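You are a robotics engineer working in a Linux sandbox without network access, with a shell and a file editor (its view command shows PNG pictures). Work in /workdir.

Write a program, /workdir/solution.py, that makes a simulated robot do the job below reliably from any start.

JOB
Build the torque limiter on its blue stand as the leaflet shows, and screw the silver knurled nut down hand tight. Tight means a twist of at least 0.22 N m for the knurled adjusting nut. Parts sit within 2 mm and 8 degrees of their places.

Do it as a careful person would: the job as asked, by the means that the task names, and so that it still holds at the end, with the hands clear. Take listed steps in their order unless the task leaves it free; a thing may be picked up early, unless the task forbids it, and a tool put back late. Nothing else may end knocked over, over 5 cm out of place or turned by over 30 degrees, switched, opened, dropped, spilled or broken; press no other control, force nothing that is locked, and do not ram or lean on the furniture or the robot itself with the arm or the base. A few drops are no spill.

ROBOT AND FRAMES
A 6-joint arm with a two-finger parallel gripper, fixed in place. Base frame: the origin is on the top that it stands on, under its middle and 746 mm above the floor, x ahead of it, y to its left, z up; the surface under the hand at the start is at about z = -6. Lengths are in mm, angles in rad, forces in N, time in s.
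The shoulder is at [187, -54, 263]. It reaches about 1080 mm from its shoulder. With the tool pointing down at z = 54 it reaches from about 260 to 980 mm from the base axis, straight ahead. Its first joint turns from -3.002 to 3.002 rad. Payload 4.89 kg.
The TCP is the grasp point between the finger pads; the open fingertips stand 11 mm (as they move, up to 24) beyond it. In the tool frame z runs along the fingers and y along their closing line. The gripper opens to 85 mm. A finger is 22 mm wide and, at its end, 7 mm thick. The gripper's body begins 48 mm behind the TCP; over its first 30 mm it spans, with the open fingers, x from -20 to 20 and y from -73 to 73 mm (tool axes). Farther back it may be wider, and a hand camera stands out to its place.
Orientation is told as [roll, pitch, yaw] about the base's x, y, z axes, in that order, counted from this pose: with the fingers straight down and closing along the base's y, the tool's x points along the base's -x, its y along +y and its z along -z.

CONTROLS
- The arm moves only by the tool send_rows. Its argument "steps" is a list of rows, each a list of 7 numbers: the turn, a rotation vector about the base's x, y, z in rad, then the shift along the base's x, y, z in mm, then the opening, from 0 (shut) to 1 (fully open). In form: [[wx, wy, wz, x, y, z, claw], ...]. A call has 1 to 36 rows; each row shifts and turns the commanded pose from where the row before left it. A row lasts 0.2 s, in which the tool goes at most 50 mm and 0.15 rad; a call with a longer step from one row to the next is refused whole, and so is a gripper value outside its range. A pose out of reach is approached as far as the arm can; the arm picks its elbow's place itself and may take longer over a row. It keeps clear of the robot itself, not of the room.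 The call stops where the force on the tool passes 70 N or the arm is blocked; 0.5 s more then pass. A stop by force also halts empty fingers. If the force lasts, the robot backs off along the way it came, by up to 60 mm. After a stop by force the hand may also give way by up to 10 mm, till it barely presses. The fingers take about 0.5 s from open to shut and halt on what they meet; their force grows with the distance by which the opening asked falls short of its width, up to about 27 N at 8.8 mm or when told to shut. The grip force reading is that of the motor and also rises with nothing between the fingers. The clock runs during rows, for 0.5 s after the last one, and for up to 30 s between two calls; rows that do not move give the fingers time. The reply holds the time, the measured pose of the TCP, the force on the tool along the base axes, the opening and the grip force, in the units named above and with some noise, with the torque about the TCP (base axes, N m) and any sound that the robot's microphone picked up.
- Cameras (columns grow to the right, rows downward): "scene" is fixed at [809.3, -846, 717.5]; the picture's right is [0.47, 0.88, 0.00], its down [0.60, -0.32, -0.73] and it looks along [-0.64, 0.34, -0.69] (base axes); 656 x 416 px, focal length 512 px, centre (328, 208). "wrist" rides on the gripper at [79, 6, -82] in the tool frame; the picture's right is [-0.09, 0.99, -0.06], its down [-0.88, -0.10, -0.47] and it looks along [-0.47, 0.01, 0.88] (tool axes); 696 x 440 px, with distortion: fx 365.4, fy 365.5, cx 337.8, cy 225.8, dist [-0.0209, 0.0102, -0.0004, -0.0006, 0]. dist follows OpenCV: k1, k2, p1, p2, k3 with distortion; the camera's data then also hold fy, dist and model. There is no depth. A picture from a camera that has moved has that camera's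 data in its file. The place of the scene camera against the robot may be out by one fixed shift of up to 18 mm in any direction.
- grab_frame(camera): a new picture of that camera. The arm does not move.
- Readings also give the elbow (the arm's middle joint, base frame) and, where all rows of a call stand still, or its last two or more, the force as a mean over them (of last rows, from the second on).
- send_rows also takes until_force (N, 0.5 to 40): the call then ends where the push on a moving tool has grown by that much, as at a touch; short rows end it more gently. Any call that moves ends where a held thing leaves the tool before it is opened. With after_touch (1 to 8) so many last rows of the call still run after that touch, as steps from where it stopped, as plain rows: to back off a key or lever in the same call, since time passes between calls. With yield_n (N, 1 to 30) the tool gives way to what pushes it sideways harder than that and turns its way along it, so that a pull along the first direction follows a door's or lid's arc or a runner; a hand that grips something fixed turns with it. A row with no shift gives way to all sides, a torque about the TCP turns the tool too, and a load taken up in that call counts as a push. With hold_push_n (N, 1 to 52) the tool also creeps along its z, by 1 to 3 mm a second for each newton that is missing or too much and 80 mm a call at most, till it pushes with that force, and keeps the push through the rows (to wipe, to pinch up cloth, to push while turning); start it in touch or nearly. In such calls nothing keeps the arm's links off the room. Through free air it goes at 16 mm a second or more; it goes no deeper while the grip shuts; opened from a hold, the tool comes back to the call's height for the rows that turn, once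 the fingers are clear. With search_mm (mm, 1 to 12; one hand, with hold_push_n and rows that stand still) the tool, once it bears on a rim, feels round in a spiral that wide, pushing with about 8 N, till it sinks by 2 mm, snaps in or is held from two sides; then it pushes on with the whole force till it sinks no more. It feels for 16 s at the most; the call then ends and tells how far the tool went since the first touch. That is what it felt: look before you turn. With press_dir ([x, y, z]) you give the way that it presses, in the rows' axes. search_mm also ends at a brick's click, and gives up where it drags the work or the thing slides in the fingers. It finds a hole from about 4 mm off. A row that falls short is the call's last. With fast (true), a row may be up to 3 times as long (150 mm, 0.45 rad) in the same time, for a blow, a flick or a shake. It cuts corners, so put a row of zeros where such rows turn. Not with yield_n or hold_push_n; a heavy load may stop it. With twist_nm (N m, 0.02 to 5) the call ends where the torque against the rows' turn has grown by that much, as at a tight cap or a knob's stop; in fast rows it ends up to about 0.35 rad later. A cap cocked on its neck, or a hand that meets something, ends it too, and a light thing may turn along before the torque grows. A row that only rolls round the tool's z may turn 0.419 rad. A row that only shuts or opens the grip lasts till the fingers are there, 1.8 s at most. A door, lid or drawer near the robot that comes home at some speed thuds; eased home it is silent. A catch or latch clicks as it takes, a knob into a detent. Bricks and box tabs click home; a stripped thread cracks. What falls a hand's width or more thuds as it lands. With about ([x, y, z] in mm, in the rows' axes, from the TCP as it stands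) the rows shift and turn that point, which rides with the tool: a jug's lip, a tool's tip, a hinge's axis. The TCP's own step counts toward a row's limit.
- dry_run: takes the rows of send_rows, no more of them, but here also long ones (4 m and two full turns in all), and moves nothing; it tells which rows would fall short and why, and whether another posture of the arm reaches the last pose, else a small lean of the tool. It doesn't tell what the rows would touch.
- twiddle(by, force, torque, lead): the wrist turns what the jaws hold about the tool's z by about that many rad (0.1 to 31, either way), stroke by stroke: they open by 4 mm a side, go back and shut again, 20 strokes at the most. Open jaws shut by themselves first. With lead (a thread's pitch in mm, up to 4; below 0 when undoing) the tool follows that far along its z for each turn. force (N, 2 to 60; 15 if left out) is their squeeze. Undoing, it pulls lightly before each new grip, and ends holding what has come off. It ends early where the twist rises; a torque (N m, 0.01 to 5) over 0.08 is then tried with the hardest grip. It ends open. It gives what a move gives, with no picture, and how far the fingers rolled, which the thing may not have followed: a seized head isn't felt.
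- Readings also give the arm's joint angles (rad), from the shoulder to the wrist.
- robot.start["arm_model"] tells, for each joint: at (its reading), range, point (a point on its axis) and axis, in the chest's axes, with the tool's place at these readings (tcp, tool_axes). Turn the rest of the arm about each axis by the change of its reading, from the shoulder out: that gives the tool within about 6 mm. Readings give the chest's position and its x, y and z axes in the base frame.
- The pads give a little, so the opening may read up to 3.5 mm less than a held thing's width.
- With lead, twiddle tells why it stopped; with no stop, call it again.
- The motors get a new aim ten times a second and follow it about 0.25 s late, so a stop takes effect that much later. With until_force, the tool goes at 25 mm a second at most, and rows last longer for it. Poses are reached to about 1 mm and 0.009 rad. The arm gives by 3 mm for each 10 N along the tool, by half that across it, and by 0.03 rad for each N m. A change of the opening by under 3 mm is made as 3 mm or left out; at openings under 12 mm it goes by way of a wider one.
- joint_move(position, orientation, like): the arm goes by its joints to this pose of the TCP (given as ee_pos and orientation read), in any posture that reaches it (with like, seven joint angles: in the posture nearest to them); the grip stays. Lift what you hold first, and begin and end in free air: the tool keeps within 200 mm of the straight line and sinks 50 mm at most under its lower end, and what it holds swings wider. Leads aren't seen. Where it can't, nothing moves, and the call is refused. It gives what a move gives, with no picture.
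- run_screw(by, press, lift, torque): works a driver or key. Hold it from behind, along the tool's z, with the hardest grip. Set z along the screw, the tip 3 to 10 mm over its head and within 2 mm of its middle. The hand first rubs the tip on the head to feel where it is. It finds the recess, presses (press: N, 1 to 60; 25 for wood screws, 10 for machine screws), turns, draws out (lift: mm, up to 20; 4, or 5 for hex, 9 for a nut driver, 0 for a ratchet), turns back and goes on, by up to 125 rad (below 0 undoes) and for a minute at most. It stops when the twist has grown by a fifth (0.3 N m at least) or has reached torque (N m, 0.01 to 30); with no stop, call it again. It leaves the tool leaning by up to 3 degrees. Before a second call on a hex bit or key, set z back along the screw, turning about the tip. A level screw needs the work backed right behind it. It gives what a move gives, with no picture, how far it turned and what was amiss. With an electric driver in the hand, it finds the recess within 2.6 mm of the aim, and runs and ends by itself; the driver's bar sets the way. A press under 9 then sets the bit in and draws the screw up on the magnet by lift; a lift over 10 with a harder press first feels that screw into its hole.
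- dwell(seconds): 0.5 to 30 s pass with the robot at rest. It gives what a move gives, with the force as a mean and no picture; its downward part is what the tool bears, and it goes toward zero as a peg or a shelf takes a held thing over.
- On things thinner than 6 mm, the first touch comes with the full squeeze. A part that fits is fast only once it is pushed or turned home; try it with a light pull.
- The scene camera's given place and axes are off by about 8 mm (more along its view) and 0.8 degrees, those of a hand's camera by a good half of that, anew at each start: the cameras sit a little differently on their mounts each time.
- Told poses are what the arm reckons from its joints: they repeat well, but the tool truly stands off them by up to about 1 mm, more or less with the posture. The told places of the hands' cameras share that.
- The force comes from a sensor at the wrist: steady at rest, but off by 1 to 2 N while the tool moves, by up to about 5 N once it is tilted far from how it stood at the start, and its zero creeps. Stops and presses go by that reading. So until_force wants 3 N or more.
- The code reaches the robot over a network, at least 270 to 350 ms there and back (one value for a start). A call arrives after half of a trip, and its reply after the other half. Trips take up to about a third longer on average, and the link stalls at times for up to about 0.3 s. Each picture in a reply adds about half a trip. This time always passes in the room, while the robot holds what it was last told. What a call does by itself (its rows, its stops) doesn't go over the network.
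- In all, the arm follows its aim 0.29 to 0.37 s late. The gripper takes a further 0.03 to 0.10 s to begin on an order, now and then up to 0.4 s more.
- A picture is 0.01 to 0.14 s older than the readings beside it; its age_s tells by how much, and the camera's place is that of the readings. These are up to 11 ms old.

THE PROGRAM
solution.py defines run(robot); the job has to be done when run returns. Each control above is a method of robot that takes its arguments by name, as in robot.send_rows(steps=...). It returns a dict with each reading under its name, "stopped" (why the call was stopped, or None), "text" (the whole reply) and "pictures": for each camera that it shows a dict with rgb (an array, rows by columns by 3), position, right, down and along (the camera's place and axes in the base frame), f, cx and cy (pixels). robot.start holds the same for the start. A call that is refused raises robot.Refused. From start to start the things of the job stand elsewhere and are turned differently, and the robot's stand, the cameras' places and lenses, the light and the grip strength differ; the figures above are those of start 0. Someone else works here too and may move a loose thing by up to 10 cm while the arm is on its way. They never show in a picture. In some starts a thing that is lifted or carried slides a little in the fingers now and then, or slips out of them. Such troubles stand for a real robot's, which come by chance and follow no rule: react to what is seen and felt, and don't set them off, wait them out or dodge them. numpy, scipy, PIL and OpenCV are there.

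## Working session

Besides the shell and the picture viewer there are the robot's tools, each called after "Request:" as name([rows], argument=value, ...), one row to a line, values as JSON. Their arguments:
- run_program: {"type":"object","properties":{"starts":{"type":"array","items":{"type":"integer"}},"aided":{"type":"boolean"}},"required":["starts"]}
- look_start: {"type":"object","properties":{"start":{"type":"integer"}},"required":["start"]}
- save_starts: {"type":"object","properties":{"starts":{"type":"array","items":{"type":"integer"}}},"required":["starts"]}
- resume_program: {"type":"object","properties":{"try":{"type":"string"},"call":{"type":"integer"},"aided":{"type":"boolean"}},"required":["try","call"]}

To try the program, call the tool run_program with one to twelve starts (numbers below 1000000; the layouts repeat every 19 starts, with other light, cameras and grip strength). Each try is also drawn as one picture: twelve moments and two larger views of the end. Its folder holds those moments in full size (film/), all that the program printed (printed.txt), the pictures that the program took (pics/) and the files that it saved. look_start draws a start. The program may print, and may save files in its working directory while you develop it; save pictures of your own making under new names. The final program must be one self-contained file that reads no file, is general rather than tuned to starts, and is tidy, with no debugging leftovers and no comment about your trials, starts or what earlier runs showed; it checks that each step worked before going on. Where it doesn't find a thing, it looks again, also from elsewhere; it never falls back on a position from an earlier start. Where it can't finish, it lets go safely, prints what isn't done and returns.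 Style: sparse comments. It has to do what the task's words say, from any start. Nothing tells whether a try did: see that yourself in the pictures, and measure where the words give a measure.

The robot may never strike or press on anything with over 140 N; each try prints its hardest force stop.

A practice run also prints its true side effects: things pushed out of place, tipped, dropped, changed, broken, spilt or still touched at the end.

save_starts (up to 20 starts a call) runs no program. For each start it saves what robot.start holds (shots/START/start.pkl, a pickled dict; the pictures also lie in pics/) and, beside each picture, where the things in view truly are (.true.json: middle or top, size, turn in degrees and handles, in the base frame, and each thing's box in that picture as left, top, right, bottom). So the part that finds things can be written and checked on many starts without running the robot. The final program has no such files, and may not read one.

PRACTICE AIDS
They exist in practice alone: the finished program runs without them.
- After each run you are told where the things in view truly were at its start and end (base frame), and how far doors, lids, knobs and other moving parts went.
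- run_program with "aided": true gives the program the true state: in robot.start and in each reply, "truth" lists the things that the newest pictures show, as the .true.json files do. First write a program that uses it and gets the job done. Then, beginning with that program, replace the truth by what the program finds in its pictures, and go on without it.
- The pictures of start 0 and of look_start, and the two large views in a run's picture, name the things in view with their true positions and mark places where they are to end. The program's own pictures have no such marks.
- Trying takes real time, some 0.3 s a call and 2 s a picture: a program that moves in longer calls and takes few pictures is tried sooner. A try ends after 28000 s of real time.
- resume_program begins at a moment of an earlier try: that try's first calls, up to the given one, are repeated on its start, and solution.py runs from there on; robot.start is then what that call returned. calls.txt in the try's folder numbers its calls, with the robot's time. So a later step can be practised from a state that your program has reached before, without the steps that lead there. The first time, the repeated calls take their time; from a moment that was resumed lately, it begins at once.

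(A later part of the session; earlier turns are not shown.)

```bash
cd /workdir && cat src/a_vision.py
```

```text
"""Builds the torque limiter on its blue stand and screws the knurled nut down hand tight."""
from collections import namedtuple
from contextlib import suppress
from copy import copy
from itertools import product

import cv2
import numpy as np
from scipy.spatial.transform import Rotation

# Proportions of the kit in mm; its scale is measured on the stand. Rings: outer and inner radius, height, bevel.
RING_SIZES = {
    "lining": (21.9, 12.4, 4.0, 0.45),
    "bush": (15.4, 12.3, 5.8, 0.7),
    "sprocket": (29.85, 15.9, 6.0, 0.0),
    "plate": (21.9, 12.4, 6.0, 0.1),
    "nut": (20.9, 12.3, 16.0, 0.0),
}
TEETH, TOOTH_ROOT, PLATE_FLAT = 18, 24.2, 11.1
# The edges on the nut's underside, where a narrower boss bears on the plate: radius and depth.
NUT_UNDERSIDE = ((20.9, 2.3), (12.8, 0.0), (17.7, 0.0))
STAND_HALF, FLANGE_RADIUS = np.array([74.3, 54.3]), 21.8
BOARD_TOP, STAND_TOP, PEG_SEAT, FLANGE_TOP, SPROCKET_TOP, SHAFT_TOP = 12.0, 20.0, 24.0, 50.0, 60.0, 79.0

# The leaflet's order, with the height at which each part comes to rest.
STACK = (("lining", 50.0), ("bush", 54.0), ("sprocket", 54.0), ("lining", 60.0), ("plate", 64.0), ("nut", 70.0))
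THREAD_PITCH = 1.5
# Twists asked for in turn, in N m: the later ones are for fingers that slip on the nut before the first is reached.
NUT_TWISTS = (0.35, 0.35, 0.35, 0.35, 0.29, 0.25)

UP = np.array([0.0, 0.0, 1.0])


# ---------------------------------------------------------------- geometry

def rotation(vector):
    return cv2.Rodrigues(np.asarray(vector, float))[0]


def heading(angle):
    return np.stack([np.cos(angle), np.sin(angle), np.zeros_like(angle)], -1)


def wrap(angle, period=2 * np.pi):
    return (angle + period / 2) % period - period / 2


def unit(v):
    return v / np.maximum(np.linalg.norm(v, axis=-1, keepdims=True), 1e-9)


def flat_distance(a, b):
    return np.linalg.norm((a - b)[..., :2], axis=-1)


def lean_of(normal):
    """The rotation vector that takes the vertical to this direction."""
    return unit(np.cross(UP, normal)) * np.arccos(np.clip(normal[2], -1, 1))


def grid(half, step):
    g = np.arange(-round(half / step), round(half / step) + 1) * step
    x, y = np.meshgrid(g, g)
    return np.stack([x, y, 0 * x], -1).astype(float)


class Pose(namedtuple("Pose", "at axes")):
    """A place and three axes. A ring's place is the middle of its upper face."""

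    @staticmethod
    def of(at, yaw=0.0, lean=(0, 0, 0)):
        return Pose(np.array(at, float), rotation(lean) @ rotation(yaw * UP))

    @property
    def normal(self):
        return self.axes[:, 2]

    @property
    def lean(self):
        return lean_of(self.normal)

    @property
    def tilt(self):
        return np.linalg.norm(self.lean)

    @property
    def yaw(self):
        x = rotation(-self.lean) @ self.axes[:, 0]
        return np.arctan2(x[1], x[0])

    def moved(self, shift, turn=(0, 0, 0)):
        return Pose(self.at + shift, rotation(turn) @ self.axes)

    def then(self, other):
        return Pose(self.at + self.axes @ other.at, self.axes @ other.axes)

    def inverse(self):
        return Pose(-self.at @ self.axes, self.axes.T)

    def place(self, outline):
        points, tangents = outline
        return self.at + points @ self.axes.T, tangents @ self.axes.T


def turn_between(a, b):
    return Rotation.from_matrix(b.axes @ a.axes.T).as_rotvec()


def curve(radius, count):
    """Points and tangents of a closed curve whose radius is a number or a function of the angle."""
    def points(a):
        return heading(a) * (radius(a)[:, None] if callable(radius) else radius)
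    angles = (np.arange(count) + 0.5) * 2 * np.pi / count
    return points(angles), unit(points(angles + 1e-3) - points(angles - 1e-3))


def joined(*outlines):
    return tuple(np.vstack(part) for part in zip(*outlines))


class Ring(namedtuple("Ring", "name scale outer inner height bevel walls upturned", defaults=[0, False])):
    """A part's shape. `walls` tells how many of its walls, from the outside, can't be told from its face."""

    @staticmethod
    def of(name, scale):
        return Ring(name, scale, *(scale * size for size in RING_SIZES[name]))

    @property
    def width(self):
        return 2 * self.outer

    @property
    def period(self):
        """The turn after which its teeth or flats repeat; None for a round part."""
        return {"sprocket": 2 * np.pi / TEETH, "plate": np.pi}.get(self.name)

    @property
    def sway(self):
        """How far it is twisted to and fro on its way along the shaft."""
        return {"plate": 0.04, "nut": 0.0}.get(self.name, 0.14)

    def lookalikes(self):
        """Itself and the shapes that could be mistaken for it."""
        plate, nut = (Ring.of(name, self.scale) for name in ("plate", "nut"))
        return [plate, nut, nut._replace(upturned=True)] if self in (plate, nut) else [self]

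    def looks(self):
        return [self._replace(walls=walls) for walls in range(3 if self.bevel else 1)]

    def drop(self, tilt):
        """How far its lowest point lies below the middle of its upper face."""
        return self.outer * np.sin(tilt) + self.height * np.cos(tilt)

    def rims(self, pose, view, count=72, plain=False):
        """The outer and inner edge as this view sees them, in the ring's own axes."""
        def teeth(a):
            return np.interp(np.abs(wrap(a * TEETH)) / np.pi, [0.13, 0.66], [self.outer, TOOTH_ROOT * self.scale])

        def flats(a):
            return np.minimum(self.inner, PLATE_FLAT * self.scale / np.maximum(np.abs(np.sin(a)), 0.1))

        if self.upturned:
            return [Pose.of(-depth * self.scale * UP).place(curve(radius * self.scale, count))
                    for radius, depth in NUT_UNDERSIDE]
        rims = [curve(teeth, 8 * TEETH) if self.name == "sprocket" and not plain else curve(self.outer, count),
                curve(flats if self.name == "plate" and not plain else self.inner, count)]
        eye = (view.at - pose.at) @ pose.axes
        for i, (points, tangents) in enumerate(rims):
            wall_shows = (-1) ** i * (np.cross(tangents, UP) * (eye - points)).sum(1) > 0
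            points[:, 2] = np.where(wall_shows & (i < self.walls), self.bevel - self.height, -self.bevel)
        return rims


def stand_outline(pose, scale, view, flange=True):
    """The stand's silhouette as this view sees it. The stand's place is the middle of its foot."""
    eye = (view.at - pose.at) @ pose.axes / scale
    parts = []
    for out in heading(np.arange(4) * np.pi / 2):
        along = np.cross(UP, out)
        reach, length = np.abs(out[:2]) @ STAND_HALF, np.abs(along[:2]) @ STAND_HALF
        if eye @ out < reach:
            points = out * reach + STAND_TOP * UP + np.outer(np.linspace(-0.93, 0.93, 24) * length, along)
            parts.append((points, np.tile(along, (len(points), 1))))
    if flange:
        points, tangents = curve(FLANGE_RADIUS, 96)
        clear = unit(points) @ unit(eye * [1, 1, 0]) > -0.7
        parts.append((points[clear] + FLANGE_TOP * UP, tangents[clear]))
    points, tangents = joined(*parts)
    return pose.place((points * scale, tangents))


# ---------------------------------------------------------------- pictures

def edge_field(image, blur):
    """Edge directions as doubled angles, with a length that saturates with the contrast."""
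    soft = cv2.GaussianBlur(image, (0, 0), blur)
    gx, gy = (cv2.Sobel(soft, cv2.CV_32F, dx, 1 - dx) * (blur / 8) for dx in (1, 0))
    xx, yy, xy = (gx * gx).sum(2), (gy * gy).sum(2), (gx * gy).sum(2)
    return np.dstack([xx - yy, 2 * xy]) / (xx + yy + 30.0)[..., None]


def lookup(image, uv):
    flat = np.asarray(uv, np.float32).reshape(len(uv), -1, 2)
    return cv2.remap(image, flat, None, cv2.INTER_LINEAR).reshape(uv.shape[:-1] + image.shape[2:])


class View:
    """A picture with its camera. `fix` corrects the camera's pose in its own axes; `tint` is the bench's colour."""

    def __init__(self, picture, fix=np.zeros(6), tint=None):
        self.image = cv2.GaussianBlur(np.asarray(picture["rgb"], np.float32), (0, 0), 0.7)
        self.field = edge_field(self.image, 1.5)
        u, _, vt = np.linalg.svd(np.array([picture["right"], picture["down"], picture["along"]], float).T)
        self.told = Pose(np.array(picture["position"], float), u @ vt)
        self.focal = np.array([picture["f"], picture.get("fy", picture["f"])])
        self.centre = np.array([picture["cx"], picture["cy"]])
        self.dist = np.array(picture.get("dist", np.zeros(5)), float)
        self.grey = self.bench_colour()
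        if tint is not None:
            self.grey = tint * np.clip(self.grey[1] / tint[1], 0.95, 1.15)
        self.correct(fix)

    def bench_colour(self):
        pixels = self.image[::6, ::6].reshape(-1, 3) + 1
        level = pixels.mean(1)
        plain = (level > 55) & (level < 215) & (np.ptp(pixels, axis=1) < 0.33 * level)
        return np.median(pixels[plain] if plain.sum() > 50 else pixels, axis=0)

    def correct(self, fix):
        self.at, self.axes = self.told.then(Pose(fix[:3], rotation(fix[3:])))

    def project(self, points):
        q = (points - self.at) @ self.axes
        depth = np.maximum(q[..., 2], 1e-3)
        x, y = np.clip(q[..., 0] / depth, -3, 3), np.clip(q[..., 1] / depth, -3, 3)
        k1, k2, p1, p2, k3 = self.dist
        r = np.minimum(x * x + y * y, 2.5)
        gain = 1 + r * (k1 + r * (k2 + r * k3))
        u = x * gain + 2 * p1 * x * y + p2 * (r + 2 * x * x)
        v = y * gain + 2 * p2 * x * y + p1 * (r + 2 * y * y)
        return np.stack([u, v], -1) * self.focal + self.centre

    def along_ray(self, point, z):
        """The point at height z that is seen in the same direction."""
        return point + (self.at - point) * (z - point[2]) / (self.at - point)[2]

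    def shows(self, uv, margin=4):
        size = np.array(self.image.shape[1::-1])
        return ((uv > margin) & (uv < size - 1 - margin)).all(-1)

    def colours(self, points):
        """The colours at these points, relative to the bench's."""
        return (lookup(self.image, self.project(points)) + 4) / (self.grey + 4)

    def normals(self, points, tangents):
        along = unit(self.project(points + 0.1 * tangents) - self.project(points))
        return along[:, ::-1] * [1, -1]

    def agreement(self, outline, shifts):
        """How well the picture's edges follow the outline at each of the shifts, up to 1."""
        nx, ny = self.normals(*outline).T
        field = lookup(self.field, self.project(outline[0] + shifts[:, None]))
        return (field[..., 0] * (nx * nx - ny * ny) + field[..., 1] * 2 * nx * ny).mean(1)

    def contrast(self, outline):
        uv, normal = self.project(outline[0]), self.normals(*outline)
        step = lookup(self.image, uv + normal) - lookup(self.image, uv - normal)
        return (np.sqrt(np.linalg.norm(step, axis=1)) * self.shows(uv)).mean()

    def edges(self, outline, reach):
        """The edge pixel next to each point of the outline, with its normal and a weight."""
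        uv, normal = self.project(outline[0]), self.normals(*outline)
        steps = np.arange(-reach - 1, reach + 1.01, 0.5)
        lines = uv[:, None] + steps[:, None] * normal[:, None]
        side = (normal[:, ::-1] * [1, -1])[:, None]
        profile = sum(lookup(self.image, lines + k * side) for k in (-1, 0, 1)) / 3
        slope = np.linalg.norm(profile[:, 2:] - profile[:, :-2], axis=2)
        before, middle, after, steps = slope[:, :-2], slope[:, 1:-1], slope[:, 2:], steps[2:-2]
        merit = ((middle > before) & (middle >= after)) * middle / (middle + 10) * np.exp(-0.5 * (steps / reach) ** 2)
        best = np.arange(len(uv)), merit.argmax(1)
        a, b, c = before[best], middle[best], after[best]
        weight = np.clip((b - 3) / 10, 0, 1) * (merit[best] > 0) * self.shows(uv, reach + 2)
        offset = steps[best[1]] + 0.25 * (a - c) / np.minimum(a - 2 * b + c, -1e-6)
        return uv + np.where(weight > 0, offset, 0)[:, None] * normal, normal, weight


def fit_edges(views, model, slack, reaches=(5, 3, 2), first=None):
    """Fits the parameters of model(x), one outline a view, to the edges. Also gives the share that fits."""
    slack = np.asarray(slack, float)
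    x = np.zeros(len(slack))

    def misses(x):
        return np.concatenate([((view.project(outline[0]) - uv) * normal).sum(1)
                               for view, outline, (uv, normal, _) in zip(views, model(x * slack), found)])

    for reach in reaches:
        found = [view.edges(outline, reach) for view, outline in zip(views, first or model(x * slack))]
        strength = np.concatenate([weight for _, _, weight in found])
        first = None
        for _ in range(5):
            miss = misses(x)
            slopes = np.array([misses(x + 1e-3 * e) - miss for e in np.eye(len(x))]) / 1e-3
            spread = max(0.4, 1.5 * np.median(np.abs(miss)))
            weight = strength / (1 + (miss / spread) ** 2)
            x = x - np.linalg.solve(slopes * weight @ slopes.T + np.eye(len(x)), slopes @ (weight * miss) + x)
    fits = (np.abs(misses(x)) < 1.0) & (strength > 0.1)
    shown = sum(view.shows(view.project(outline[0])).sum() for view, outline in zip(views, model(x * slack)))
    return x * slack, fits.sum() / max(shown, 0.5 * len(fits))


def peaks(score, floor, apart, most):
    """Row and column of the highest peaks of a map."""
    score = score.copy()
    for _ in range(most):
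        _, value, _, (column, row) = cv2.minMaxLoc(score)
        if value < floor:
            return
        yield row, column
        cv2.circle(score, (column, row), apart, -1, -1)


# ---------------------------------------------------------------- finding the stand

def stand_candidates(view, bench):
    """(score, pose) of the blue patches that are shaped like the stand, the best first."""
    step = 4
    points, window = grid(1100, step) + bench * UP, grid(130, step)

    def blue(height):
        r, g, b = np.moveaxis(view.colours(points + height * UP), -1, 0)
        return ((b > 1.3 * r) & (b > 1.08 * g)).astype(np.float32)

    footprint = blue(STAND_TOP) * blue(4)
    yaws = np.radians(np.arange(0, 180, 5))
    maps = []
    for yaw in yaws:
        outside = (np.abs(window @ rotation(yaw * UP))[..., :2] - STAND_HALF).max(-1)
        face, border = (outside < 0) & (outside > -24), (outside > 2) & (outside < 24)
        maps.append(cv2.filter2D(footprint, -1, face / face.sum() - border / border.sum()))
    radius = np.linalg.norm(window, axis=-1)
    hub, around = radius < 20, (radius > 24) & (radius < 36)
    hub_score = cv2.filter2D(blue(FLANGE_TOP - 4), -1, around / around.sum() - hub / hub.sum())
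    score = np.sqrt(np.maximum(np.max(maps, 0), 0) * np.maximum(cv2.dilate(hub_score, np.ones((7, 7))), 0))
    which = np.argmax(maps, 0)
    return [(score[at], Pose.of(points[at], yaws[which[at]])) for at in peaks(score, 0.35, 25, 3)]


def fit_stand(view, pose, scale):
    """The stand's pose in one view, sought round a rough guess, and the share that fits."""
    shifts = grid(20, 1.0).reshape(-1, 3)
    ray = (view.at - pose.at - 30 * UP) * 0.025
    guesses = [pose.moved(k * ray, turn * UP) for k in range(-7, 8) for turn in (-0.03, 0, 0.03)]
    scores = np.array([view.agreement(stand_outline(g, scale, view), shifts) for g in guesses])
    i, j = np.unravel_index(scores.argmax(), scores.shape)
    guess = guesses[i].moved(shifts[j])
    outline = guess.inverse().place(stand_outline(guess, scale, view))
    x, share = fit_edges([view], lambda x: [guess.moved(x[:3], x[3] * UP).place(outline)], [5, 5, 10, 0.1])
    return guess.moved(x[:3], x[3] * UP), share


def follow_stand(view, guess, scale):
    """The share that fits and the stand's pose on the bench, by the outline of its foot close to a guess."""
    outline = guess.inverse().place(stand_outline(guess, scale, view, flange=False))
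    x, share = fit_edges([view], lambda x: [guess.moved(x * [1, 1, 0], x * UP).place(outline)], [3, 3, 0.05])
    return share, guess.moved(x * [1, 1, 0], x * UP)


def calibrate(views, poses, mount):
    """The hand camera's correction and the stand's pose and scale, from the stand's pose in several views."""
    outlines = [pose.inverse().place(stand_outline(pose, 1.0, view)) for view, pose in zip(views, poses)]

    def unpack(x):
        fix = np.r_[mount.axes.T @ [x[0], x[1], 0], x[2:5]]
        return fix, poses[0].moved(x[5:8], x[8] * UP), float(1 + x[9])

    def model(x):
        fix, stand, scale = unpack(x)
        for view in views:
            view.correct(fix)
        bevelled = [np.where(p[:, 2:] < FLANGE_TOP - 1, p * (1 + x[10]) + x[11] * UP, p) for p, _ in outlines]
        return [stand.place((points * scale, outline[1])) for points, outline in zip(bevelled, outlines)]

    slack = [4, 4, 0.008, 0.008, 0.008, 20, 20, 30, 0.1, 0.1, 0.002, 0.2]
    x, share = fit_edges(views, model, slack, (2, 3, 2), [p.place(o) for p, o in zip(poses, outlines)])
    return (*unpack(x), share)


# ---------------------------------------------------------------- finding the rings

def face_colours(view, ring, pose, across):
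    outer = TOOTH_ROOT * ring.scale if ring.name == "sprocket" else ring.outer
    return view.colours(pose.place(curve(ring.inner + across * (outer - ring.inner), 36))[0])


def is_paper(colours):
    return (colours.min(-1) > 1.3) & (colours[..., 0] < 1.2 * colours[..., 2])


def woodiness(colours):
    r, g, b = np.moveaxis(colours, -1, 0)
    return np.clip((r / b - 1.25) / 0.25, 0, 1) * (r > 1.05 * g) * (g > b) * (g > 0.6)


def likeness(view, ring, pose, leeway=1.0):
    """How well the colour of the face suits this part, from 0 to 1. A print on paper gets 0."""
    if is_paper(view.colours(pose.place(curve(ring.outer + 10, 36))[0])).mean() > 0.5:
        return 0
    r, g, b = np.median(face_colours(view, ring, pose, 0.55), axis=0)
    if ring.name == "lining":
        return leeway * r > max(1.15 * g, 1.3 * b)
    if ring.name == "bush":
        return (leeway * r > max(g, 1.2 * b)) * np.interp(r / b, [1.4, 1.8], [0.75, 1])
    if max(r / g, g / r) > 1.18 * leeway or max(r / b, b / r) > 1.4 * leeway ** 2:
        return 0
    return g < 0.9 * leeway if ring.name == "plate" else g * leeway > 0.7


def stands_out(view, ring, pose):
    """How much of the ring's face is of one colour that ends at its rims, up to 1."""
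    def tone(colours):
        return np.log(np.maximum(colours, 0.02)) @ np.array([[3, 0, 0], [-3, 2, 1], [0, -2, 0]])

    face = np.median(tone(face_colours(view, ring, pose, 0.55)), axis=0)
    shares = []
    for (points, _), across, side in zip(ring.rims(pose, view, 36, True), (0.72, 0.35), (1, -1)):
        beyond = pose.at + (points + 3 * side * unit(points * [1, 1, 0])) @ pose.axes.T
        on, off = (np.linalg.norm(tone(colours) - face, axis=1)
                   for colours in (face_colours(view, ring, pose, across), view.colours(beyond)))
        shares.append(np.clip(2 * (off - on) / (off + on + 0.1), 0, 1).mean())
    return min(shares)


def ring_candidates(view, ring, bench):
    """Places where the view shows two ovals about one middle, of about this ring's size and colour."""
    step = 1.25
    points = view.along_ray(view.at + view.axes[:, 2], bench + PEG_SEAT * ring.scale) + grid(400, step)
    field = edge_field(lookup(view.image, view.project(points)), 0.8)
    shapes = [(size, 1, 0) for size in (0.92, 0.97, 1.02)]
    shapes += [(0.98, squash, a) for squash in (0.6, 0.8, 1.15) for a in np.arange(6) * np.pi / 6]
    best = np.zeros(field.shape[:2], np.float32)
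    for size, squash, angle in shapes:
        warp = rotation(angle * UP) @ np.diag([squash, 1, 1]) * size / step
        scores = []
        for radius in (ring.inner - 0.6,) if ring.name == "sprocket" else (ring.inner - 0.6, ring.outer):
            spots, tangents = (part @ warp.T for part in curve(radius, 64))
            tx, ty, _ = unit(tangents).T
            kernel = np.zeros((61, 61, 2), np.float32)
            column, row, _ = np.rint(spots + 30).astype(int).T
            np.add.at(kernel, (row, column), np.c_[ty * ty - tx * tx, -2 * tx * ty] / 64)
            scores.append(np.maximum(sum(cv2.filter2D(field[..., k], -1, kernel[..., k]) for k in (0, 1)), 0))
        best = np.maximum(best, np.sqrt(cv2.dilate(scores[0], np.ones((3, 3))) * scores[-1]))
    places = [points[at] for at in peaks(best, 0.33, 14, 40)]
    return [place for place in places if likeness(view, ring, Pose.of(place), 1.1)][:7]


def best_yaw(views, ring, pose):
    """The pose, turned about its own axis so that the teeth or the flats match."""
    if not ring.period:
        return pose
    turned = [pose.moved(0, a * pose.normal) for a in np.arange(-ring.period / 2, ring.period / 2, 0.05)]
    return max(turned, key=lambda p: sum(view.contrast(p.place(joined(*ring.rims(p, view)))) for view in views))


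Fit = namedtuple("Fit", "merit pose")


def ranked(fits):
    return sorted(fits, key=lambda fit: -fit.merit)


def refine_ring(views, ring, pose, slack):
    for reaches in ((3, 2), (2, 1.5)):
        start = best_yaw(views, ring, pose)
        outlines = [joined(*ring.rims(start, view)) for view in views]
        x, share = fit_edges(views, lambda x: list(map(start.moved(x[:3], x[3:]).place, outlines)), slack, reaches)
        pose = start.moved(x[:3], x[3:])
    clear = np.mean([stands_out(view, ring, pose) for view in views])
    weight = 0.2 if ring.name == "bush" else 0.5  # a narrow, glinting face tells little
    facing = np.mean([unit(view.at - pose.at) @ pose.normal for view in views])  # edge-on, it fits any straight line
    return Fit(share ** (1 - weight) * clear ** weight * np.clip(facing / 0.35, 0, 1), pose)


def fit_ring(views, ring, guesses, shifts, slack, tries=2, known=False):
    """The best fit of a ring near one of the guesses, with any of the shifts. Its merit goes up to 1."""
    fits = []
    for look in ring.looks():
        rough = []
        for guess in guesses:
            rims = [look.rims(guess, view, 28, True)[ring.name == "sprocket":] for view in views]
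            score = sum(view.agreement(guess.place(joined(*rim)), shifts) for view, rim in zip(views, rims))
            rough.append(Fit(score.max(), guess.moved(shifts[score.argmax()])))
        fits += [refine_ring(views, look, pose, slack) for _, pose in ranked(rough)[:tries]]
    return ranked(Fit(merit * (known or max(likeness(view, ring, pose) for view in views)), pose)
                  for merit, pose in fits)[0]


def over_stand(points, stand, scale, margin):
    return (np.abs((points - stand.at) @ stand.axes)[..., :2] < STAND_HALF * scale + margin).all(-1)


def resting(view, ring, stand, near, level, lean=(0, 0, 0)):
    """The pose of a ring that rests on this level and is seen in the direction of `near`."""
    z = stand.at[2] + level * ring.scale + ring.drop(np.linalg.norm(lean))
    return Pose.of(view.along_ray(near, z), 0, lean)


def fit_flat_ring(views, ring, stand, near):
    on_stand = over_stand(resting(views[0], ring, stand, near, STAND_TOP).at, stand, ring.scale, 5)
    levels = (0, STAND_TOP) if on_stand else (0, BOARD_TOP, PEG_SEAT)
    guesses = [resting(views[0], ring, stand, near, level) for level in levels]
    return fit_ring(views, ring, guesses, grid(4, 0.8).reshape(-1, 3), [3, 3, 0, 0, 0, 0.1], 3)


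def fit_leaning_ring(views, ring, stand, near):
    leans = [lean for lean in grid(1.6, 0.2).reshape(-1, 3)
             if np.linalg.norm(lean) < 1.65 and rotation(lean)[:, 2] @ unit(views[0].at - near) > 0.25]
    guesses = [resting(views[0], ring, stand, near, level, lean)
               for lean in leans for level in range(0, 32 if np.linalg.norm(lean) < 0.3 else 22, 4)]
    merit, pose = fit_ring(views, ring, guesses, grid(4, 0.8).reshape(-1, 3), [3, 3, 1, 0.1, 0.1, 0.1])
    return Fit(merit * (-6 < pose.at[2] - ring.drop(pose.tilt) - stand.at[2] < 36), pose)


def fit_lying_ring(views, ring, stand, near):
    flat = fit_flat_ring(views, ring, stand, near)
    leaning = fit_leaning_ring(views, ring, stand, near) if flat.merit < 0.88 else flat
    return leaning if leaning.merit > flat.merit + 0.12 else flat


def ring_guesses(views, ring, stand):
    """Rough fits of a ring in two far views, the likeliest first."""
    leads = [(order, near) for order in (views, views[::-1]) for near in ring_candidates(order[0], ring, stand.at[2])]
    given = []
    for fitter, floor in ((fit_flat_ring, 0.45), (fit_leaning_ring, 0.62)):
        for fit in ranked(fitter(order, ring, stand, near) for order, near in leads):
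            if fit.merit > floor and all(flat_distance(fit.pose.at, other) > 15 for other in given):
                given.append(fit.pose.at)
                yield fit


def fit_held_ring(views, ring, expected):
    """Fits a ring that may have slid or tipped between the fingers. Views and poses are in the hand's axes."""
    shifts = grid(11, 0.8).reshape(-1, 3)
    shifts, slack = shifts[np.abs(shifts[:, 1]) < 1], [2, 0.5, 2, 0.01, 0.1, 0.1]
    guesses = [expected.moved(rise * UP, (0, pitch, 0))
               for rise, pitch in product(range(-9, 10, 3), np.linspace(-0.8, 0.8, 17))]
    still, slid = (fit_ring(views, ring, poses, shifts, slack, 5, known=True) for poses in ([expected], guesses))
    return slid if slid.merit > still.merit + 0.05 else still


# ---------------------------------------------------------------- what is in the way

def obstacles(views, middle, stand, scale):
    """Points around `middle`, and how surely something stands there that is higher than it."""
    points = middle + grid(70, 1.0)
    matches = []
    for rise in np.arange(4, 34, 2.5):
        a, b = (edge_field(lookup(view.image, view.project(points + rise * UP)) / 2, 1.0) for view in views)
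        matches.append((a * b).sum(-1))
    taken = np.clip(np.max(matches, 0) - 0.15, 0, 0.4) / 0.4
    level = (middle - stand.at)[2] / scale
    if level < BOARD_TOP - 2:
        taken += np.min([woodiness(view.colours(points + (BOARD_TOP - level) * scale * UP)) for view in views], 0)
    taken += 2 * (flat_distance(points, stand.at) < 30 * scale)
    return points.reshape(-1, 3), taken.ravel()


def nearest_leaflet(views, point):
    """The nearest point of the bench, if any, that wide white paper covers in the first view that shows it."""
    points = point + grid(300, 4)
    covered, shown = np.zeros((2, *points.shape[:2]), bool)
    for view in views:
        white = is_paper(view.colours(points)).astype(np.uint8)
        for cleaning in (cv2.MORPH_CLOSE, cv2.MORPH_OPEN):
            white = cv2.morphologyEx(white, cleaning, np.ones((3, 3)))
        _, labels, stats, _ = cv2.connectedComponentsWithStats(white)
        covered |= (labels > 0) & (stats[labels, cv2.CC_STAT_AREA] > 300) & ~shown
        shown |= view.shows(view.project(points), 30)
    paper = points[covered]
    return paper[np.linalg.norm(paper - point, axis=1).argmin()] if len(paper) else None


def board_candidates(view, stand):
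    """The middles of wide wooden patches near the stand."""
    points = stand.at + grid(700, 5) + BOARD_TOP * UP
    wood = woodiness(view.colours(points))
    score = cv2.GaussianBlur(wood, (0, 0), 14) - cv2.GaussianBlur(wood, (0, 0), 40)
    score *= np.clip(2 - np.linalg.norm(points - stand.at, axis=-1) / 260, 0, 1)
    return [points[at] for at in peaks(score, 0.1, 40, 3)]
```

```bash
cd /workdir && cat src/c_job.py
```

```text
# ---------------------------------------------------------------- the job

Sighting = namedtuple("Sighting", "pose upturned views paper")

# Corners of the camera, the knuckles and the wrist in the hand's axes.
HULL = np.array([[-110, 45, 70], [-110, -45, 70], [-70, 0, 70], [20, 75, 48], [20, -75, 48], [-20, 75, 48],
                 [-20, -75, 48], [0, 45, 10], [0, -45, 10], [55, 0, 130], [60, 0, 240], [-60, 0, 240]], float)
# How far below and above its place a part may feel, in mm.
TOO_LOW, TOO_HIGH = 2.3, 1.3
# The hand's leans before and after it gives the nut most of a quarter turn.
TURNING_LEANS = (-0.4, 1.05)


class Job:
    def __init__(self, robot):
        self.hand = Hand(robot)
        self.scene = self.hand.look("scene")
        self.stand, self.scale = Pose.of(self.hand.pose.at * [1, 1, 0] - 5 * UP), 1.0
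        self.boards = []
        self.lost_at, self.doubted, self.failed_yaws = [], [], []

    def on_hub(self, level):
        return self.stand.at + level * self.scale * UP

    @property
    def carry_height(self):
        return self.on_hub(105)[2] + 30

    @property
    def survey_height(self):
        return self.stand.at[2] + 315

    def viewpoint(self, target, height, turn=0.0, aside=0.0):
        """The upright pose at this height from which the camera sees the target clear of the fingers."""
        camera = self.hand.mount
        slant = np.arctan2(camera.normal[0], -camera.normal[2]) - 0.17
        drop = height - target[2]
        behind = camera.at[0] + (drop + camera.at[2]) * np.tan(slant)
        return Pose.of(target, bearing(target) + turn).then(Pose.of([-behind, aside - camera.at[1], drop]))

    def look_from(self, pose):
        self.hand.travel(pose, max(pose.at[2], self.hand.aim.at[2]))
        return self.hand.look()

    def crowding(self, pose, target, paper=None):
        """How far the hand would reach into the bench, the hub or the leaning leaflet, or out of the arm's range."""
        points = pose.at + HULL @ pose.axes.T
        height = points[:, 2] - self.stand.at[2]
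        depths = [20 - height, np.minimum(45 - flat_distance(points, self.stand.at), 90 * self.scale - height)]
        if paper is not None:
            depths.append((points - paper) @ unit((paper - target) * [1, 1, 0]) + 20 - 0.45 * height)
        return max(np.max(depths), 0) + flat_distance(reachable(pose).at, pose.at)

    # ---- the stand

    def stand_guesses(self):
        """Where the stand may be: by the scene camera, then by looking round close to the robot."""
        bench, middle = self.stand.at[2], bearing(self.stand.at)
        yield from stand_candidates(self.hand.look("scene"), bench)[:1]
        for sweep in (0, 0.4, -0.4):
            for turn in (0, 1.5):
                view = self.look_from(self.viewpoint(540 * heading(middle + sweep), self.survey_height + 60, turn))
                yield from stand_candidates(view, bench)[:1]
            yield from stand_candidates(self.hand.look("scene"), bench)[:2]

    def spot_stand(self):
        """Gives a picture of the stand from high up, and its rough pose."""
        hand, bench = self.hand, self.stand.at[2]
        for score, guess in self.stand_guesses():
            hand.unfold(guess.at)
            viewpoint = self.viewpoint(guess.at, self.survey_height)
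            if score < 0.6 and not hand.venture(viewpoint, self.survey_height):
                continue
            view = self.look_from(viewpoint)
            for score, pose in stand_candidates(view, bench)[:1]:
                if score > 0.62:
                    pose, _ = fit_stand(view, pose, self.scale)
                    return view, Pose(view.along_ray(pose.at, bench), pose.axes)
        raise Trouble("the blue stand wasn't found")

    def measure_stand(self):
        """Measures the stand and the hand camera against each other, then the height by touch."""
        hand = self.hand
        hand.opening, hand.fix = 85, np.zeros(6)
        view, guess = self.spot_stand()
        views, yaw = [view], bearing(guess.at)
        for turn, height, ahead in ((0, 215, -20), (1.9, 128, 35), (0, 128, 15), (-1.9, 128, 35)):
            hand.move(reachable(Pose.of(guess.at, yaw + turn).then(Pose.of([ahead, 0, height]))), rest=1)
            views.append(hand.look())
        fix, stand, scale, share = calibrate(views, [fit_stand(view, guess, 1.0)[0] for view in views], hand.mount)
        if share < 0.8:
            raise Setback("the pictures of the stand don't agree")
        top = stand.at + SHAFT_TOP * scale * UP
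        hand.opening = 5
        hand.move(Pose.of(top + 42 * UP, yaw), rest=1)
        hand.settle(stand)
        rise = hand.feel(top[2] - 16) - top[2]
        hand.move(Pose.of(top + 50 * UP, yaw))
        if abs(rise) > 14:
            raise Setback("the shaft wasn't felt where it was seen")
        hand.fix = fix + np.r_[rise * UP @ hand.mount.axes, 0, 0, 0]
        hand.tint = np.median([view.grey for view in views], axis=0)
        self.stand, self.scale = stand.moved(rise * UP), scale
        self.boards = [stand.at + unit(place - stand.at) * min(flat_distance(place, stand.at), 280)
                       for place in board_candidates(self.scene, self.stand)]

    def check_stand(self):
        """Looks at the stand from close by and follows it if it has moved. Gives the picture."""
        guess = self.stand
        for turn in (0, 0, 0.7, -0.7):
            view = self.look_from(self.viewpoint(guess.at + FLANGE_TOP * UP, self.carry_height, turn))
            share, seen = follow_stand(view, guess, self.scale)
            if share > 0.45:
                if flat_distance(seen.at, self.stand.at) > 1.0 or abs(wrap(seen.yaw - self.stand.yaw)) > 0.02:
                    self.stand = seen
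                return view
            _, guess = follow_stand(*self.spot_stand(), self.scale)
        raise Trouble("the stand can't be made out")

    # ---- finding a part

    def inspect(self, ring, guess, sure, far_views, side):
        """Measures a ring from close by. Gives None if it isn't there."""
        place = guess.at * [1, 1, 0] + self.stand.at * UP
        paper = nearest_leaflet([*far_views, self.scene], place)

        def pair(turn):
            return [self.viewpoint(guess.at, self.carry_height, turn, aside) for aside in (30, -30)]

        def cost(turn):
            sight = np.linspace(guess.at, [pose.then(self.hand.mount).at for pose in pair(turn)], 30)[:12]
            hidden = np.maximum(40 - flat_distance(sight, self.stand.at), 0).mean()
            return max(self.crowding(pose, place, paper) for pose in pair(turn)) + 5 * hidden + 8 * abs(turn - side)

        viewpoints = pair(min(np.linspace(-2.7, 2.7, 11), key=cost))
        if not sure and not self.hand.venture(viewpoints[0], self.survey_height - 40):
            return None
        views = [self.look_from(pose) for pose in viewpoints]
        fits = {shape: fit_lying_ring(views, shape, self.stand, guess.at) for shape in ring.lookalikes()}
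        shape = max(fits, key=lambda shape: fits[shape].merit + 0.07 * shape.upturned)
        merit, pose = fits[shape].merit * (shape.name == ring.name), fits[shape].pose
        if merit < 0.7:
            self.doubted.append(guess.at)
        return Sighting(pose, shape.upturned, views, paper) if merit > 0.55 else None

    def find(self, ring):
        """Searches from above places that are known to be free, two views at a time, so prints don't deceive."""
        self.hand.opening = 85
        places = self.lost_at + self.boards[:1] + [self.stand.at] + self.boards[1:2]
        for (turn, lower), place in product(((0, 40), (1.0, 110), (-1.0, 40), (2.6, 40), (-2.0, 110)), places):
            height = self.survey_height - lower
            views = [self.look_from(self.viewpoint(place, height, turn, aside)) for aside in (45, -45)]
            for merit, guess in ring_guesses(views, ring, self.stand):
                if merit < 0.8 and sum(flat_distance(guess.at, other) < 20 for other in self.doubted) > 1:
                    continue
                sighting = self.inspect(ring, guess, merit > 0.8, views, turn)
                if sighting:
                    return sighting
        raise Trouble(f"the {ring.name} wasn't found")

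    # ---- taking it

    def plan_grasp(self, ring, sighting):
        """The pose in which the fingers span the ring, deepest and with the least in their way."""
        pose, ahead = sighting.pose, bearing(sighting.pose.at)
        middle = pose.at - ring.height / 2 * pose.normal
        on_peg = pose.tilt < 0.2 and abs(pose.at[2] - ring.height - self.on_hub(PEG_SEAT)[2]) < 2.5
        beyond = 2.5 if on_peg and ring.name != "bush" else -0.3
        depth = min(ring.height + beyond, 12) - ring.height / 2
        floor = pose.at[2] - ring.drop(pose.tilt) - beyond
        across = np.array([-1, -0.65, 0.65, 1]) * (ring.outer + 12)
        fingertips = np.array(list(product((-11, 0, 11), across, [-tip_length(ring.width)])))
        points, taken = obstacles(sighting.views, middle - depth * UP, self.stand, self.scale)

        def option(yaw, lean, aside):
            grasp = Pose.of(middle, yaw, lean).then(Pose.of([aside, 0, tip_length(ring.width) - depth]))
            tips = grasp.at + fingertips @ grasp.axes.T
            ground = np.where(over_stand(tips, self.stand, self.scale, 1.5), self.on_hub(STAND_TOP)[2], floor)
            lift = max(np.max(ground - tips[:, 2]), 0)
            x, y, _ = np.abs((points - middle) @ rotation(yaw * UP) - [aside, 0, 0]).T
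            under_fingers = (x < 13) & (np.abs(y - ring.outer - 10) < 6)
            failures = sum(abs(wrap(yaw - other, np.pi)) < 0.3 for other in self.failed_yaws)
            hindrance = (self.crowding(grasp, pose.at, sighting.paper) + 50 * taken[under_fingers].mean() + 10 * lift
                         + 15 * failures + 5 * flat_distance(reachable(grasp).at, grasp.at))
            strain = (4 * abs(yaw - ahead) + 100 * (abs(yaw - ahead) > 2.85) + abs(aside)
                      + 60 * abs(grasp.axes[:, 1] @ pose.normal) + 60 * np.linalg.norm(lean - pose.lean / 2))
            return Fit(-hindrance - strain, grasp.moved(lift * UP))

        yaws = ahead + np.arange(-16, 17) * np.pi / TEETH
        if ring.name == "sprocket":
            yaws += wrap(pose.yaw - yaws, ring.period)
        # Fingers that point outward reach farther.
        leans = [pose.lean / 2, pose.lean / 4, *np.outer(np.arange(7) / 10, heading(ahead - np.pi / 2))]
        return ranked(option(*choice) for choice in product(yaws, leans, (0, -7, 7)))[0].pose

    def holds(self, ring):
        return self.hand.opening < ring.width - 5 and -7 < self.hand.reading["opening"] - ring.width < 2.5

    def check_hold(self, ring):
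        if not self.holds(ring):
            raise Setback("it isn't between the fingers")

    def close_on(self, ring, grasp):
        if self.hand.approach(grasp) > max(2.5, 0.35 * ring.height):
            raise Setback("something is in the fingers' way")
        self.hand.grip(ring.width - 14)
        self.check_hold(ring)

    def pick(self, ring):
        """Finds the part and lifts it. Gives its pose in the hand."""
        hand = self.hand
        sighting = self.find(ring)
        grasp = self.plan_grasp(ring, sighting)
        hand.opening = ring.width + 10
        hand.travel(grasp.moved(80 * grasp.normal), self.carry_height)
        self.failed_yaws.append(grasp.yaw)
        self.close_on(ring, grasp)
        self.failed_yaws = []
        held = hand.pose.inverse().then(sighting.pose)
        if ring.name == "plate":  # it sits tight on its peg, so it is eased off
            hand.move(hand.aim.moved(7 * UP), 0.1)
        outward = (sighting.pose.at - self.stand.at) * [1, 1, 0]
        overhang = Ring.of("sprocket", self.scale).outer + ring.outer + 4 - np.linalg.norm(outward)
        if overhang > 0:  # out from under the stack first
            hand.move(hand.aim.moved(overhang * unit(outward) + 3 * UP), 2, until_force=10)
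        hand.move(hand.aim.moved(14 * UP), 3)
        self.check_hold(ring)
        if sighting.upturned:
            self.turn_over(ring)
            raise Setback("it lay upside down and was turned over")
        return Pose.of(held.at * [1, 0, 1], held.yaw, held.lean * [0, 1, 0])

    def turning_spot(self):
        """The corner of the stand's foot, facing outward, where the hand has most room to lean."""
        foot, paper = Pose(self.on_hub(STAND_TOP), self.stand.axes), nearest_leaflet([self.scene], self.stand.at)
        free_side = sum(unit(place - foot.at) for place in [self.scene.at, *self.boards[:1]])
        if paper is not None:
            free_side += unit(foot.at - paper)

        def cost(spot):
            poses = [spot.then(Pose.of(10 * UP, 0, (0, lean, 0))).then(Pose.of(25 * UP)) for lean in TURNING_LEANS]
            wound_up = abs(wrap(spot.yaw - bearing(spot.at))) > 2.9
            cramped = np.linalg.norm(spot.at + 230 * spot.axes[:, 0]) < 450
            return (max(self.crowding(pose, foot.at, paper) for pose in poses) + 40 * (wound_up or cramped)
                    - 2 * spot.axes[:, 0] @ free_side)

        corners = (STAND_HALF * self.scale - 20) * list(product((-1, 1), (-1, 1)))
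        return min((foot.then(Pose.of([x, y, 0], np.arctan2(y, x) + turn))
                    for x, y in corners for turn in (-0.3, 0, 0.3)), key=cost)

    def turn_over(self, nut):
        """Lays the held nut down and turns it over: on to its rim, and from there on to its boss."""
        self.check_stand()
        hand, spot, (back, forth) = self.hand, self.turning_spot(), TURNING_LEANS

        def grasp(lean, height):
            return spot.then(Pose.of(height * UP, 0, (0, lean, 0))).then(Pose.of((tip_length(nut.width) - 4) * UP))

        hand.travel(grasp(0, 70), self.carry_height)
        hand.move(grasp(0, nut.height / 2), 3, until_force=8)
        hand.grip(nut.width + 10)
        for height in (nut.height / 2 + 0.5, nut.outer - 3):
            hand.move(grasp(back, height + 4), until_force=20)
            self.close_on(nut, grasp(back, height))
            hand.move(grasp(back, 35), 5)
            if hand.move(grasp(forth, 35), until_force=20) or hand.pose.tilt < forth - 0.1:
                hand.move(grasp(0, 35))
                raise Setback("there is no room to turn it over")
            hand.move(grasp(forth, 10), 2, until_force=5)
            hand.grip(nut.width + 10)
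        hand.move(grasp(0, 70))

    def grasp_on_shaft(self, ring, top, yaw):
        depth = min(ring.height - 0.3, 0.65 * RING_SIZES["nut"][2])
        return Pose.of([*self.stand.at[:2], top + tip_length(ring.width) - depth], yaw)

    def grip_on_shaft(self, ring, top, yaw):
        hand, grasp = self.hand, self.grasp_on_shaft(ring, top, yaw)
        hand.move(hand.aim.moved(6 * UP))
        hand.grip(ring.width + 20)
        hand.travel(grasp.moved((ring.height + 6) * UP), hand.aim.at[2])
        self.close_on(ring, grasp)

    def take_off(self, ring, top, turn):
        """Takes a part that is stuck at this height off the shaft again. Gives its pose in the hand."""
        hand = self.hand
        self.grip_on_shaft(ring, top, bearing(self.stand.at) + turn)
        held = Pose.of((top - hand.pose.at[2]) * UP)
        if ring.name == "nut":
            hand.twiddle(by=-25, force=30, lead=-THREAD_PITCH * self.scale)
            hand.grip(ring.width - 14)
        rise = max(self.on_hub(SHAFT_TOP)[2] + ring.height - top, 0) + 6
        if hand.wriggle(self.stand.at, rise, 0.35, ring.sway, until_force=12):
            raise Setback("it is stuck on the shaft")
        self.check_hold(ring)
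        return held

    # ---- putting it on

    def put_down(self, ring):
        """Lays the held part flat on the end of the stand's foot."""
        hand = self.hand
        yaw = bearing(self.stand.at) + wrap(self.stand.yaw - bearing(self.stand.at), np.pi)
        spot = self.on_hub(STAND_TOP) - (33 * self.scale + ring.outer) * heading(yaw)
        goal = Pose.of(spot + tip_length(ring.width) * UP, yaw)
        hand.travel(goal.moved(80 * UP), self.carry_height)
        hand.move(goal, 3, until_force=10)
        hand.grip(ring.width + 10)

    def carry(self, ring, held):
        """Brings the part just above the shaft, by how it is seen to sit in the fingers. Gives that pose."""
        hand = self.hand
        views = [self.check_stand()]
        hand.move(Pose.of([*self.stand.at[:2], self.carry_height], bearing(self.stand.at) + 0.3), rest=1)
        views.append(hand.look())
        self.check_hold(ring)
        merit, held = fit_held_ring([hand.own_view(view) for view in views], ring, held)
        yaw = bearing(self.stand.at) + held.yaw
        if ring.period:
            yaw += wrap(self.stand.yaw - yaw, ring.period)
        above = Pose.of(self.on_hub(SHAFT_TOP) + (ring.height + 3) * UP, yaw).then(held.inverse())
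        if merit < 0.4 or held.tilt > 0.35 or self.crowding(above, self.stand.at) > 10:
            self.put_down(ring)
            raise Setback("it sat badly in the fingers and was laid down")
        hand.move(above.moved(12 * UP))
        hand.move(above, 3, until_force=8)
        hand.settle(above)
        return held

    def put_on(self, ring, seat, held):
        """Works the part down the shaft and lets go. Gives the height of its top at that moment."""
        hand, start = self.hand, self.hand.aim
        way = self.on_hub(seat)[2] + ring.height - 1 - hand.pose.then(held).at[2]
        if seat >= SPROCKET_TOP:  # the fingertips must not turn the sprocket
            way = max(way, self.on_hub(SPROCKET_TOP)[2] + 1.2 - hand.tips[2])
        if hand.wriggle(self.stand.at, way, 0.7, ring.sway, until_force=9) and ring.name == "sprocket":
            hand.move(start.moved((hand.aim.at - start.at) * UP), until_force=20)
        self.check_hold(ring)
        hand.grip(ring.width + 10)
        return hand.pose.then(held).at[2]

    def press_on(self, ring, seat, top):
        """Presses on the part, which is no higher than `top`, on both sides of the shaft. Gives its height."""
        hand = self.hand
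        gap = (38 if ring.name == "sprocket" else 28) * self.scale
        above = Pose.of([*self.stand.at[:2], top + 5 + tip_length(gap)], hand.aim.yaw)
        hand.travel(above, above.at[2])
        hand.grip(gap)
        hand.settle(above)
        return hand.feel(self.on_hub(seat)[2] + ring.height - 5.5)

    def set_teeth(self):
        """Makes sure that a tooth of the sprocket points along the stand, as in the leaflet's view from above."""
        hand, ring = self.hand, Ring.of("sprocket", self.scale)
        for _ in range(3):
            view, top = self.check_stand(), self.on_hub(SPROCKET_TOP)
            seen = refine_ring([view], ring, Pose(top, self.stand.axes), [1, 1, 0, 0, 0, 0.1]).pose.yaw
            miss = wrap(self.stand.yaw - seen, ring.period)
            if abs(miss) < 0.07:
                return
            with suppress(Setback):
                self.grip_on_shaft(ring, top[2], bearing(top) + wrap(seen - bearing(top), ring.period))
                hand.move(hand.aim.moved(0, miss * UP), until_force=20)
            hand.grip(ring.width + 20)
        print("The sprocket's teeth may not point quite as in the leaflet.")

    def screw_down(self, nut, home):
        """Turns the nut till it resists. Tells whether it does."""
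        hand = self.hand
        grasp = self.grasp_on_shaft(nut, home + 2, bearing(self.stand.at))
        for twist in NUT_TWISTS:
            hand.opening = max(hand.opening, nut.width + 6)
            hand.move(grasp, until_force=15)
            hand.settle(grasp)
            stop = hand.twiddle(by=10, force=20, torque=twist, lead=THREAD_PITCH * self.scale)
            if "torque asked" in stop or "nothing" in stop:
                break
        return "torque asked" in stop

    def add(self, ring, seat):
        """Puts one part in its place and makes sure by touch that it is there."""
        hand, home = self.hand, self.on_hub(seat)[2] + ring.height
        self.lost_at, self.doubted, self.failed_yaws, top = [], [], [], -np.inf
        for attempt in range(10):
            secure = ring.name != "nut"
            try:
                held = self.take_off(ring, top, 0.8 * (-1) ** attempt) if top > home - TOO_LOW else self.pick(ring)
                top = self.put_on(ring, seat, self.carry(ring, held))
                secure = secure or self.screw_down(ring, home)
            except Setback as setback:
                print(f"The {ring.name} has to be taken again: {setback}")
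                self.let_go(ring)
                self.lost_at = [hand.tips * [1, 1, 0] + self.stand.at * UP]
                if flat_distance(hand.tips, self.stand.at) > 45:
                    top = -np.inf
                    continue
                self.check_stand()
                top = self.on_hub(SHAFT_TOP)[2] + ring.height + 4
            top = self.press_on(ring, seat, max(top, home))
            if secure and -TOO_LOW < top - home < TOO_HIGH:
                return
        raise Trouble(f"the {ring.name} couldn't be put in its place")

    def let_go(self, ring):
        low = self.hand.tips[2] < self.on_hub(PEG_SEAT + 8)[2]
        if self.holds(ring) and not low and flat_distance(self.hand.tips, self.stand.at) > 10:
            self.put_down(ring)
        self.hand.grip(max(self.hand.opening, ring.width + 10))

    def withdraw(self):
        self.hand.move(raised(self.hand.aim, self.carry_height + 60))

    def prepare(self):
        for _ in range(4):
            try:
                return self.measure_stand()
            except Setback as setback:
                print(f"The stand has to be measured again: {setback}")
        raise Trouble("the stand couldn't be measured")


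def run(robot):
    job, left = Job(robot), list(STACK)
    try:
        job.prepare()
        while left:
            name, seat = left[0]
            job.add(Ring.of(name, job.scale), seat)
            del left[0]
            if name in ("sprocket", "plate"):
                job.set_teeth()
        print("The torque limiter is built and its nut is tight.")
    except (Setback, Trouble, robot.Refused) as trouble:
        print(f"Not finished: {trouble}. Still to be fitted: {', '.join(name for name, _ in left)}.")
        with suppress(Setback, robot.Refused):
            job.let_go(Ring.of(left[0][0], job.scale))
    with suppress(Setback, robot.Refused):
        job.withdraw()
```

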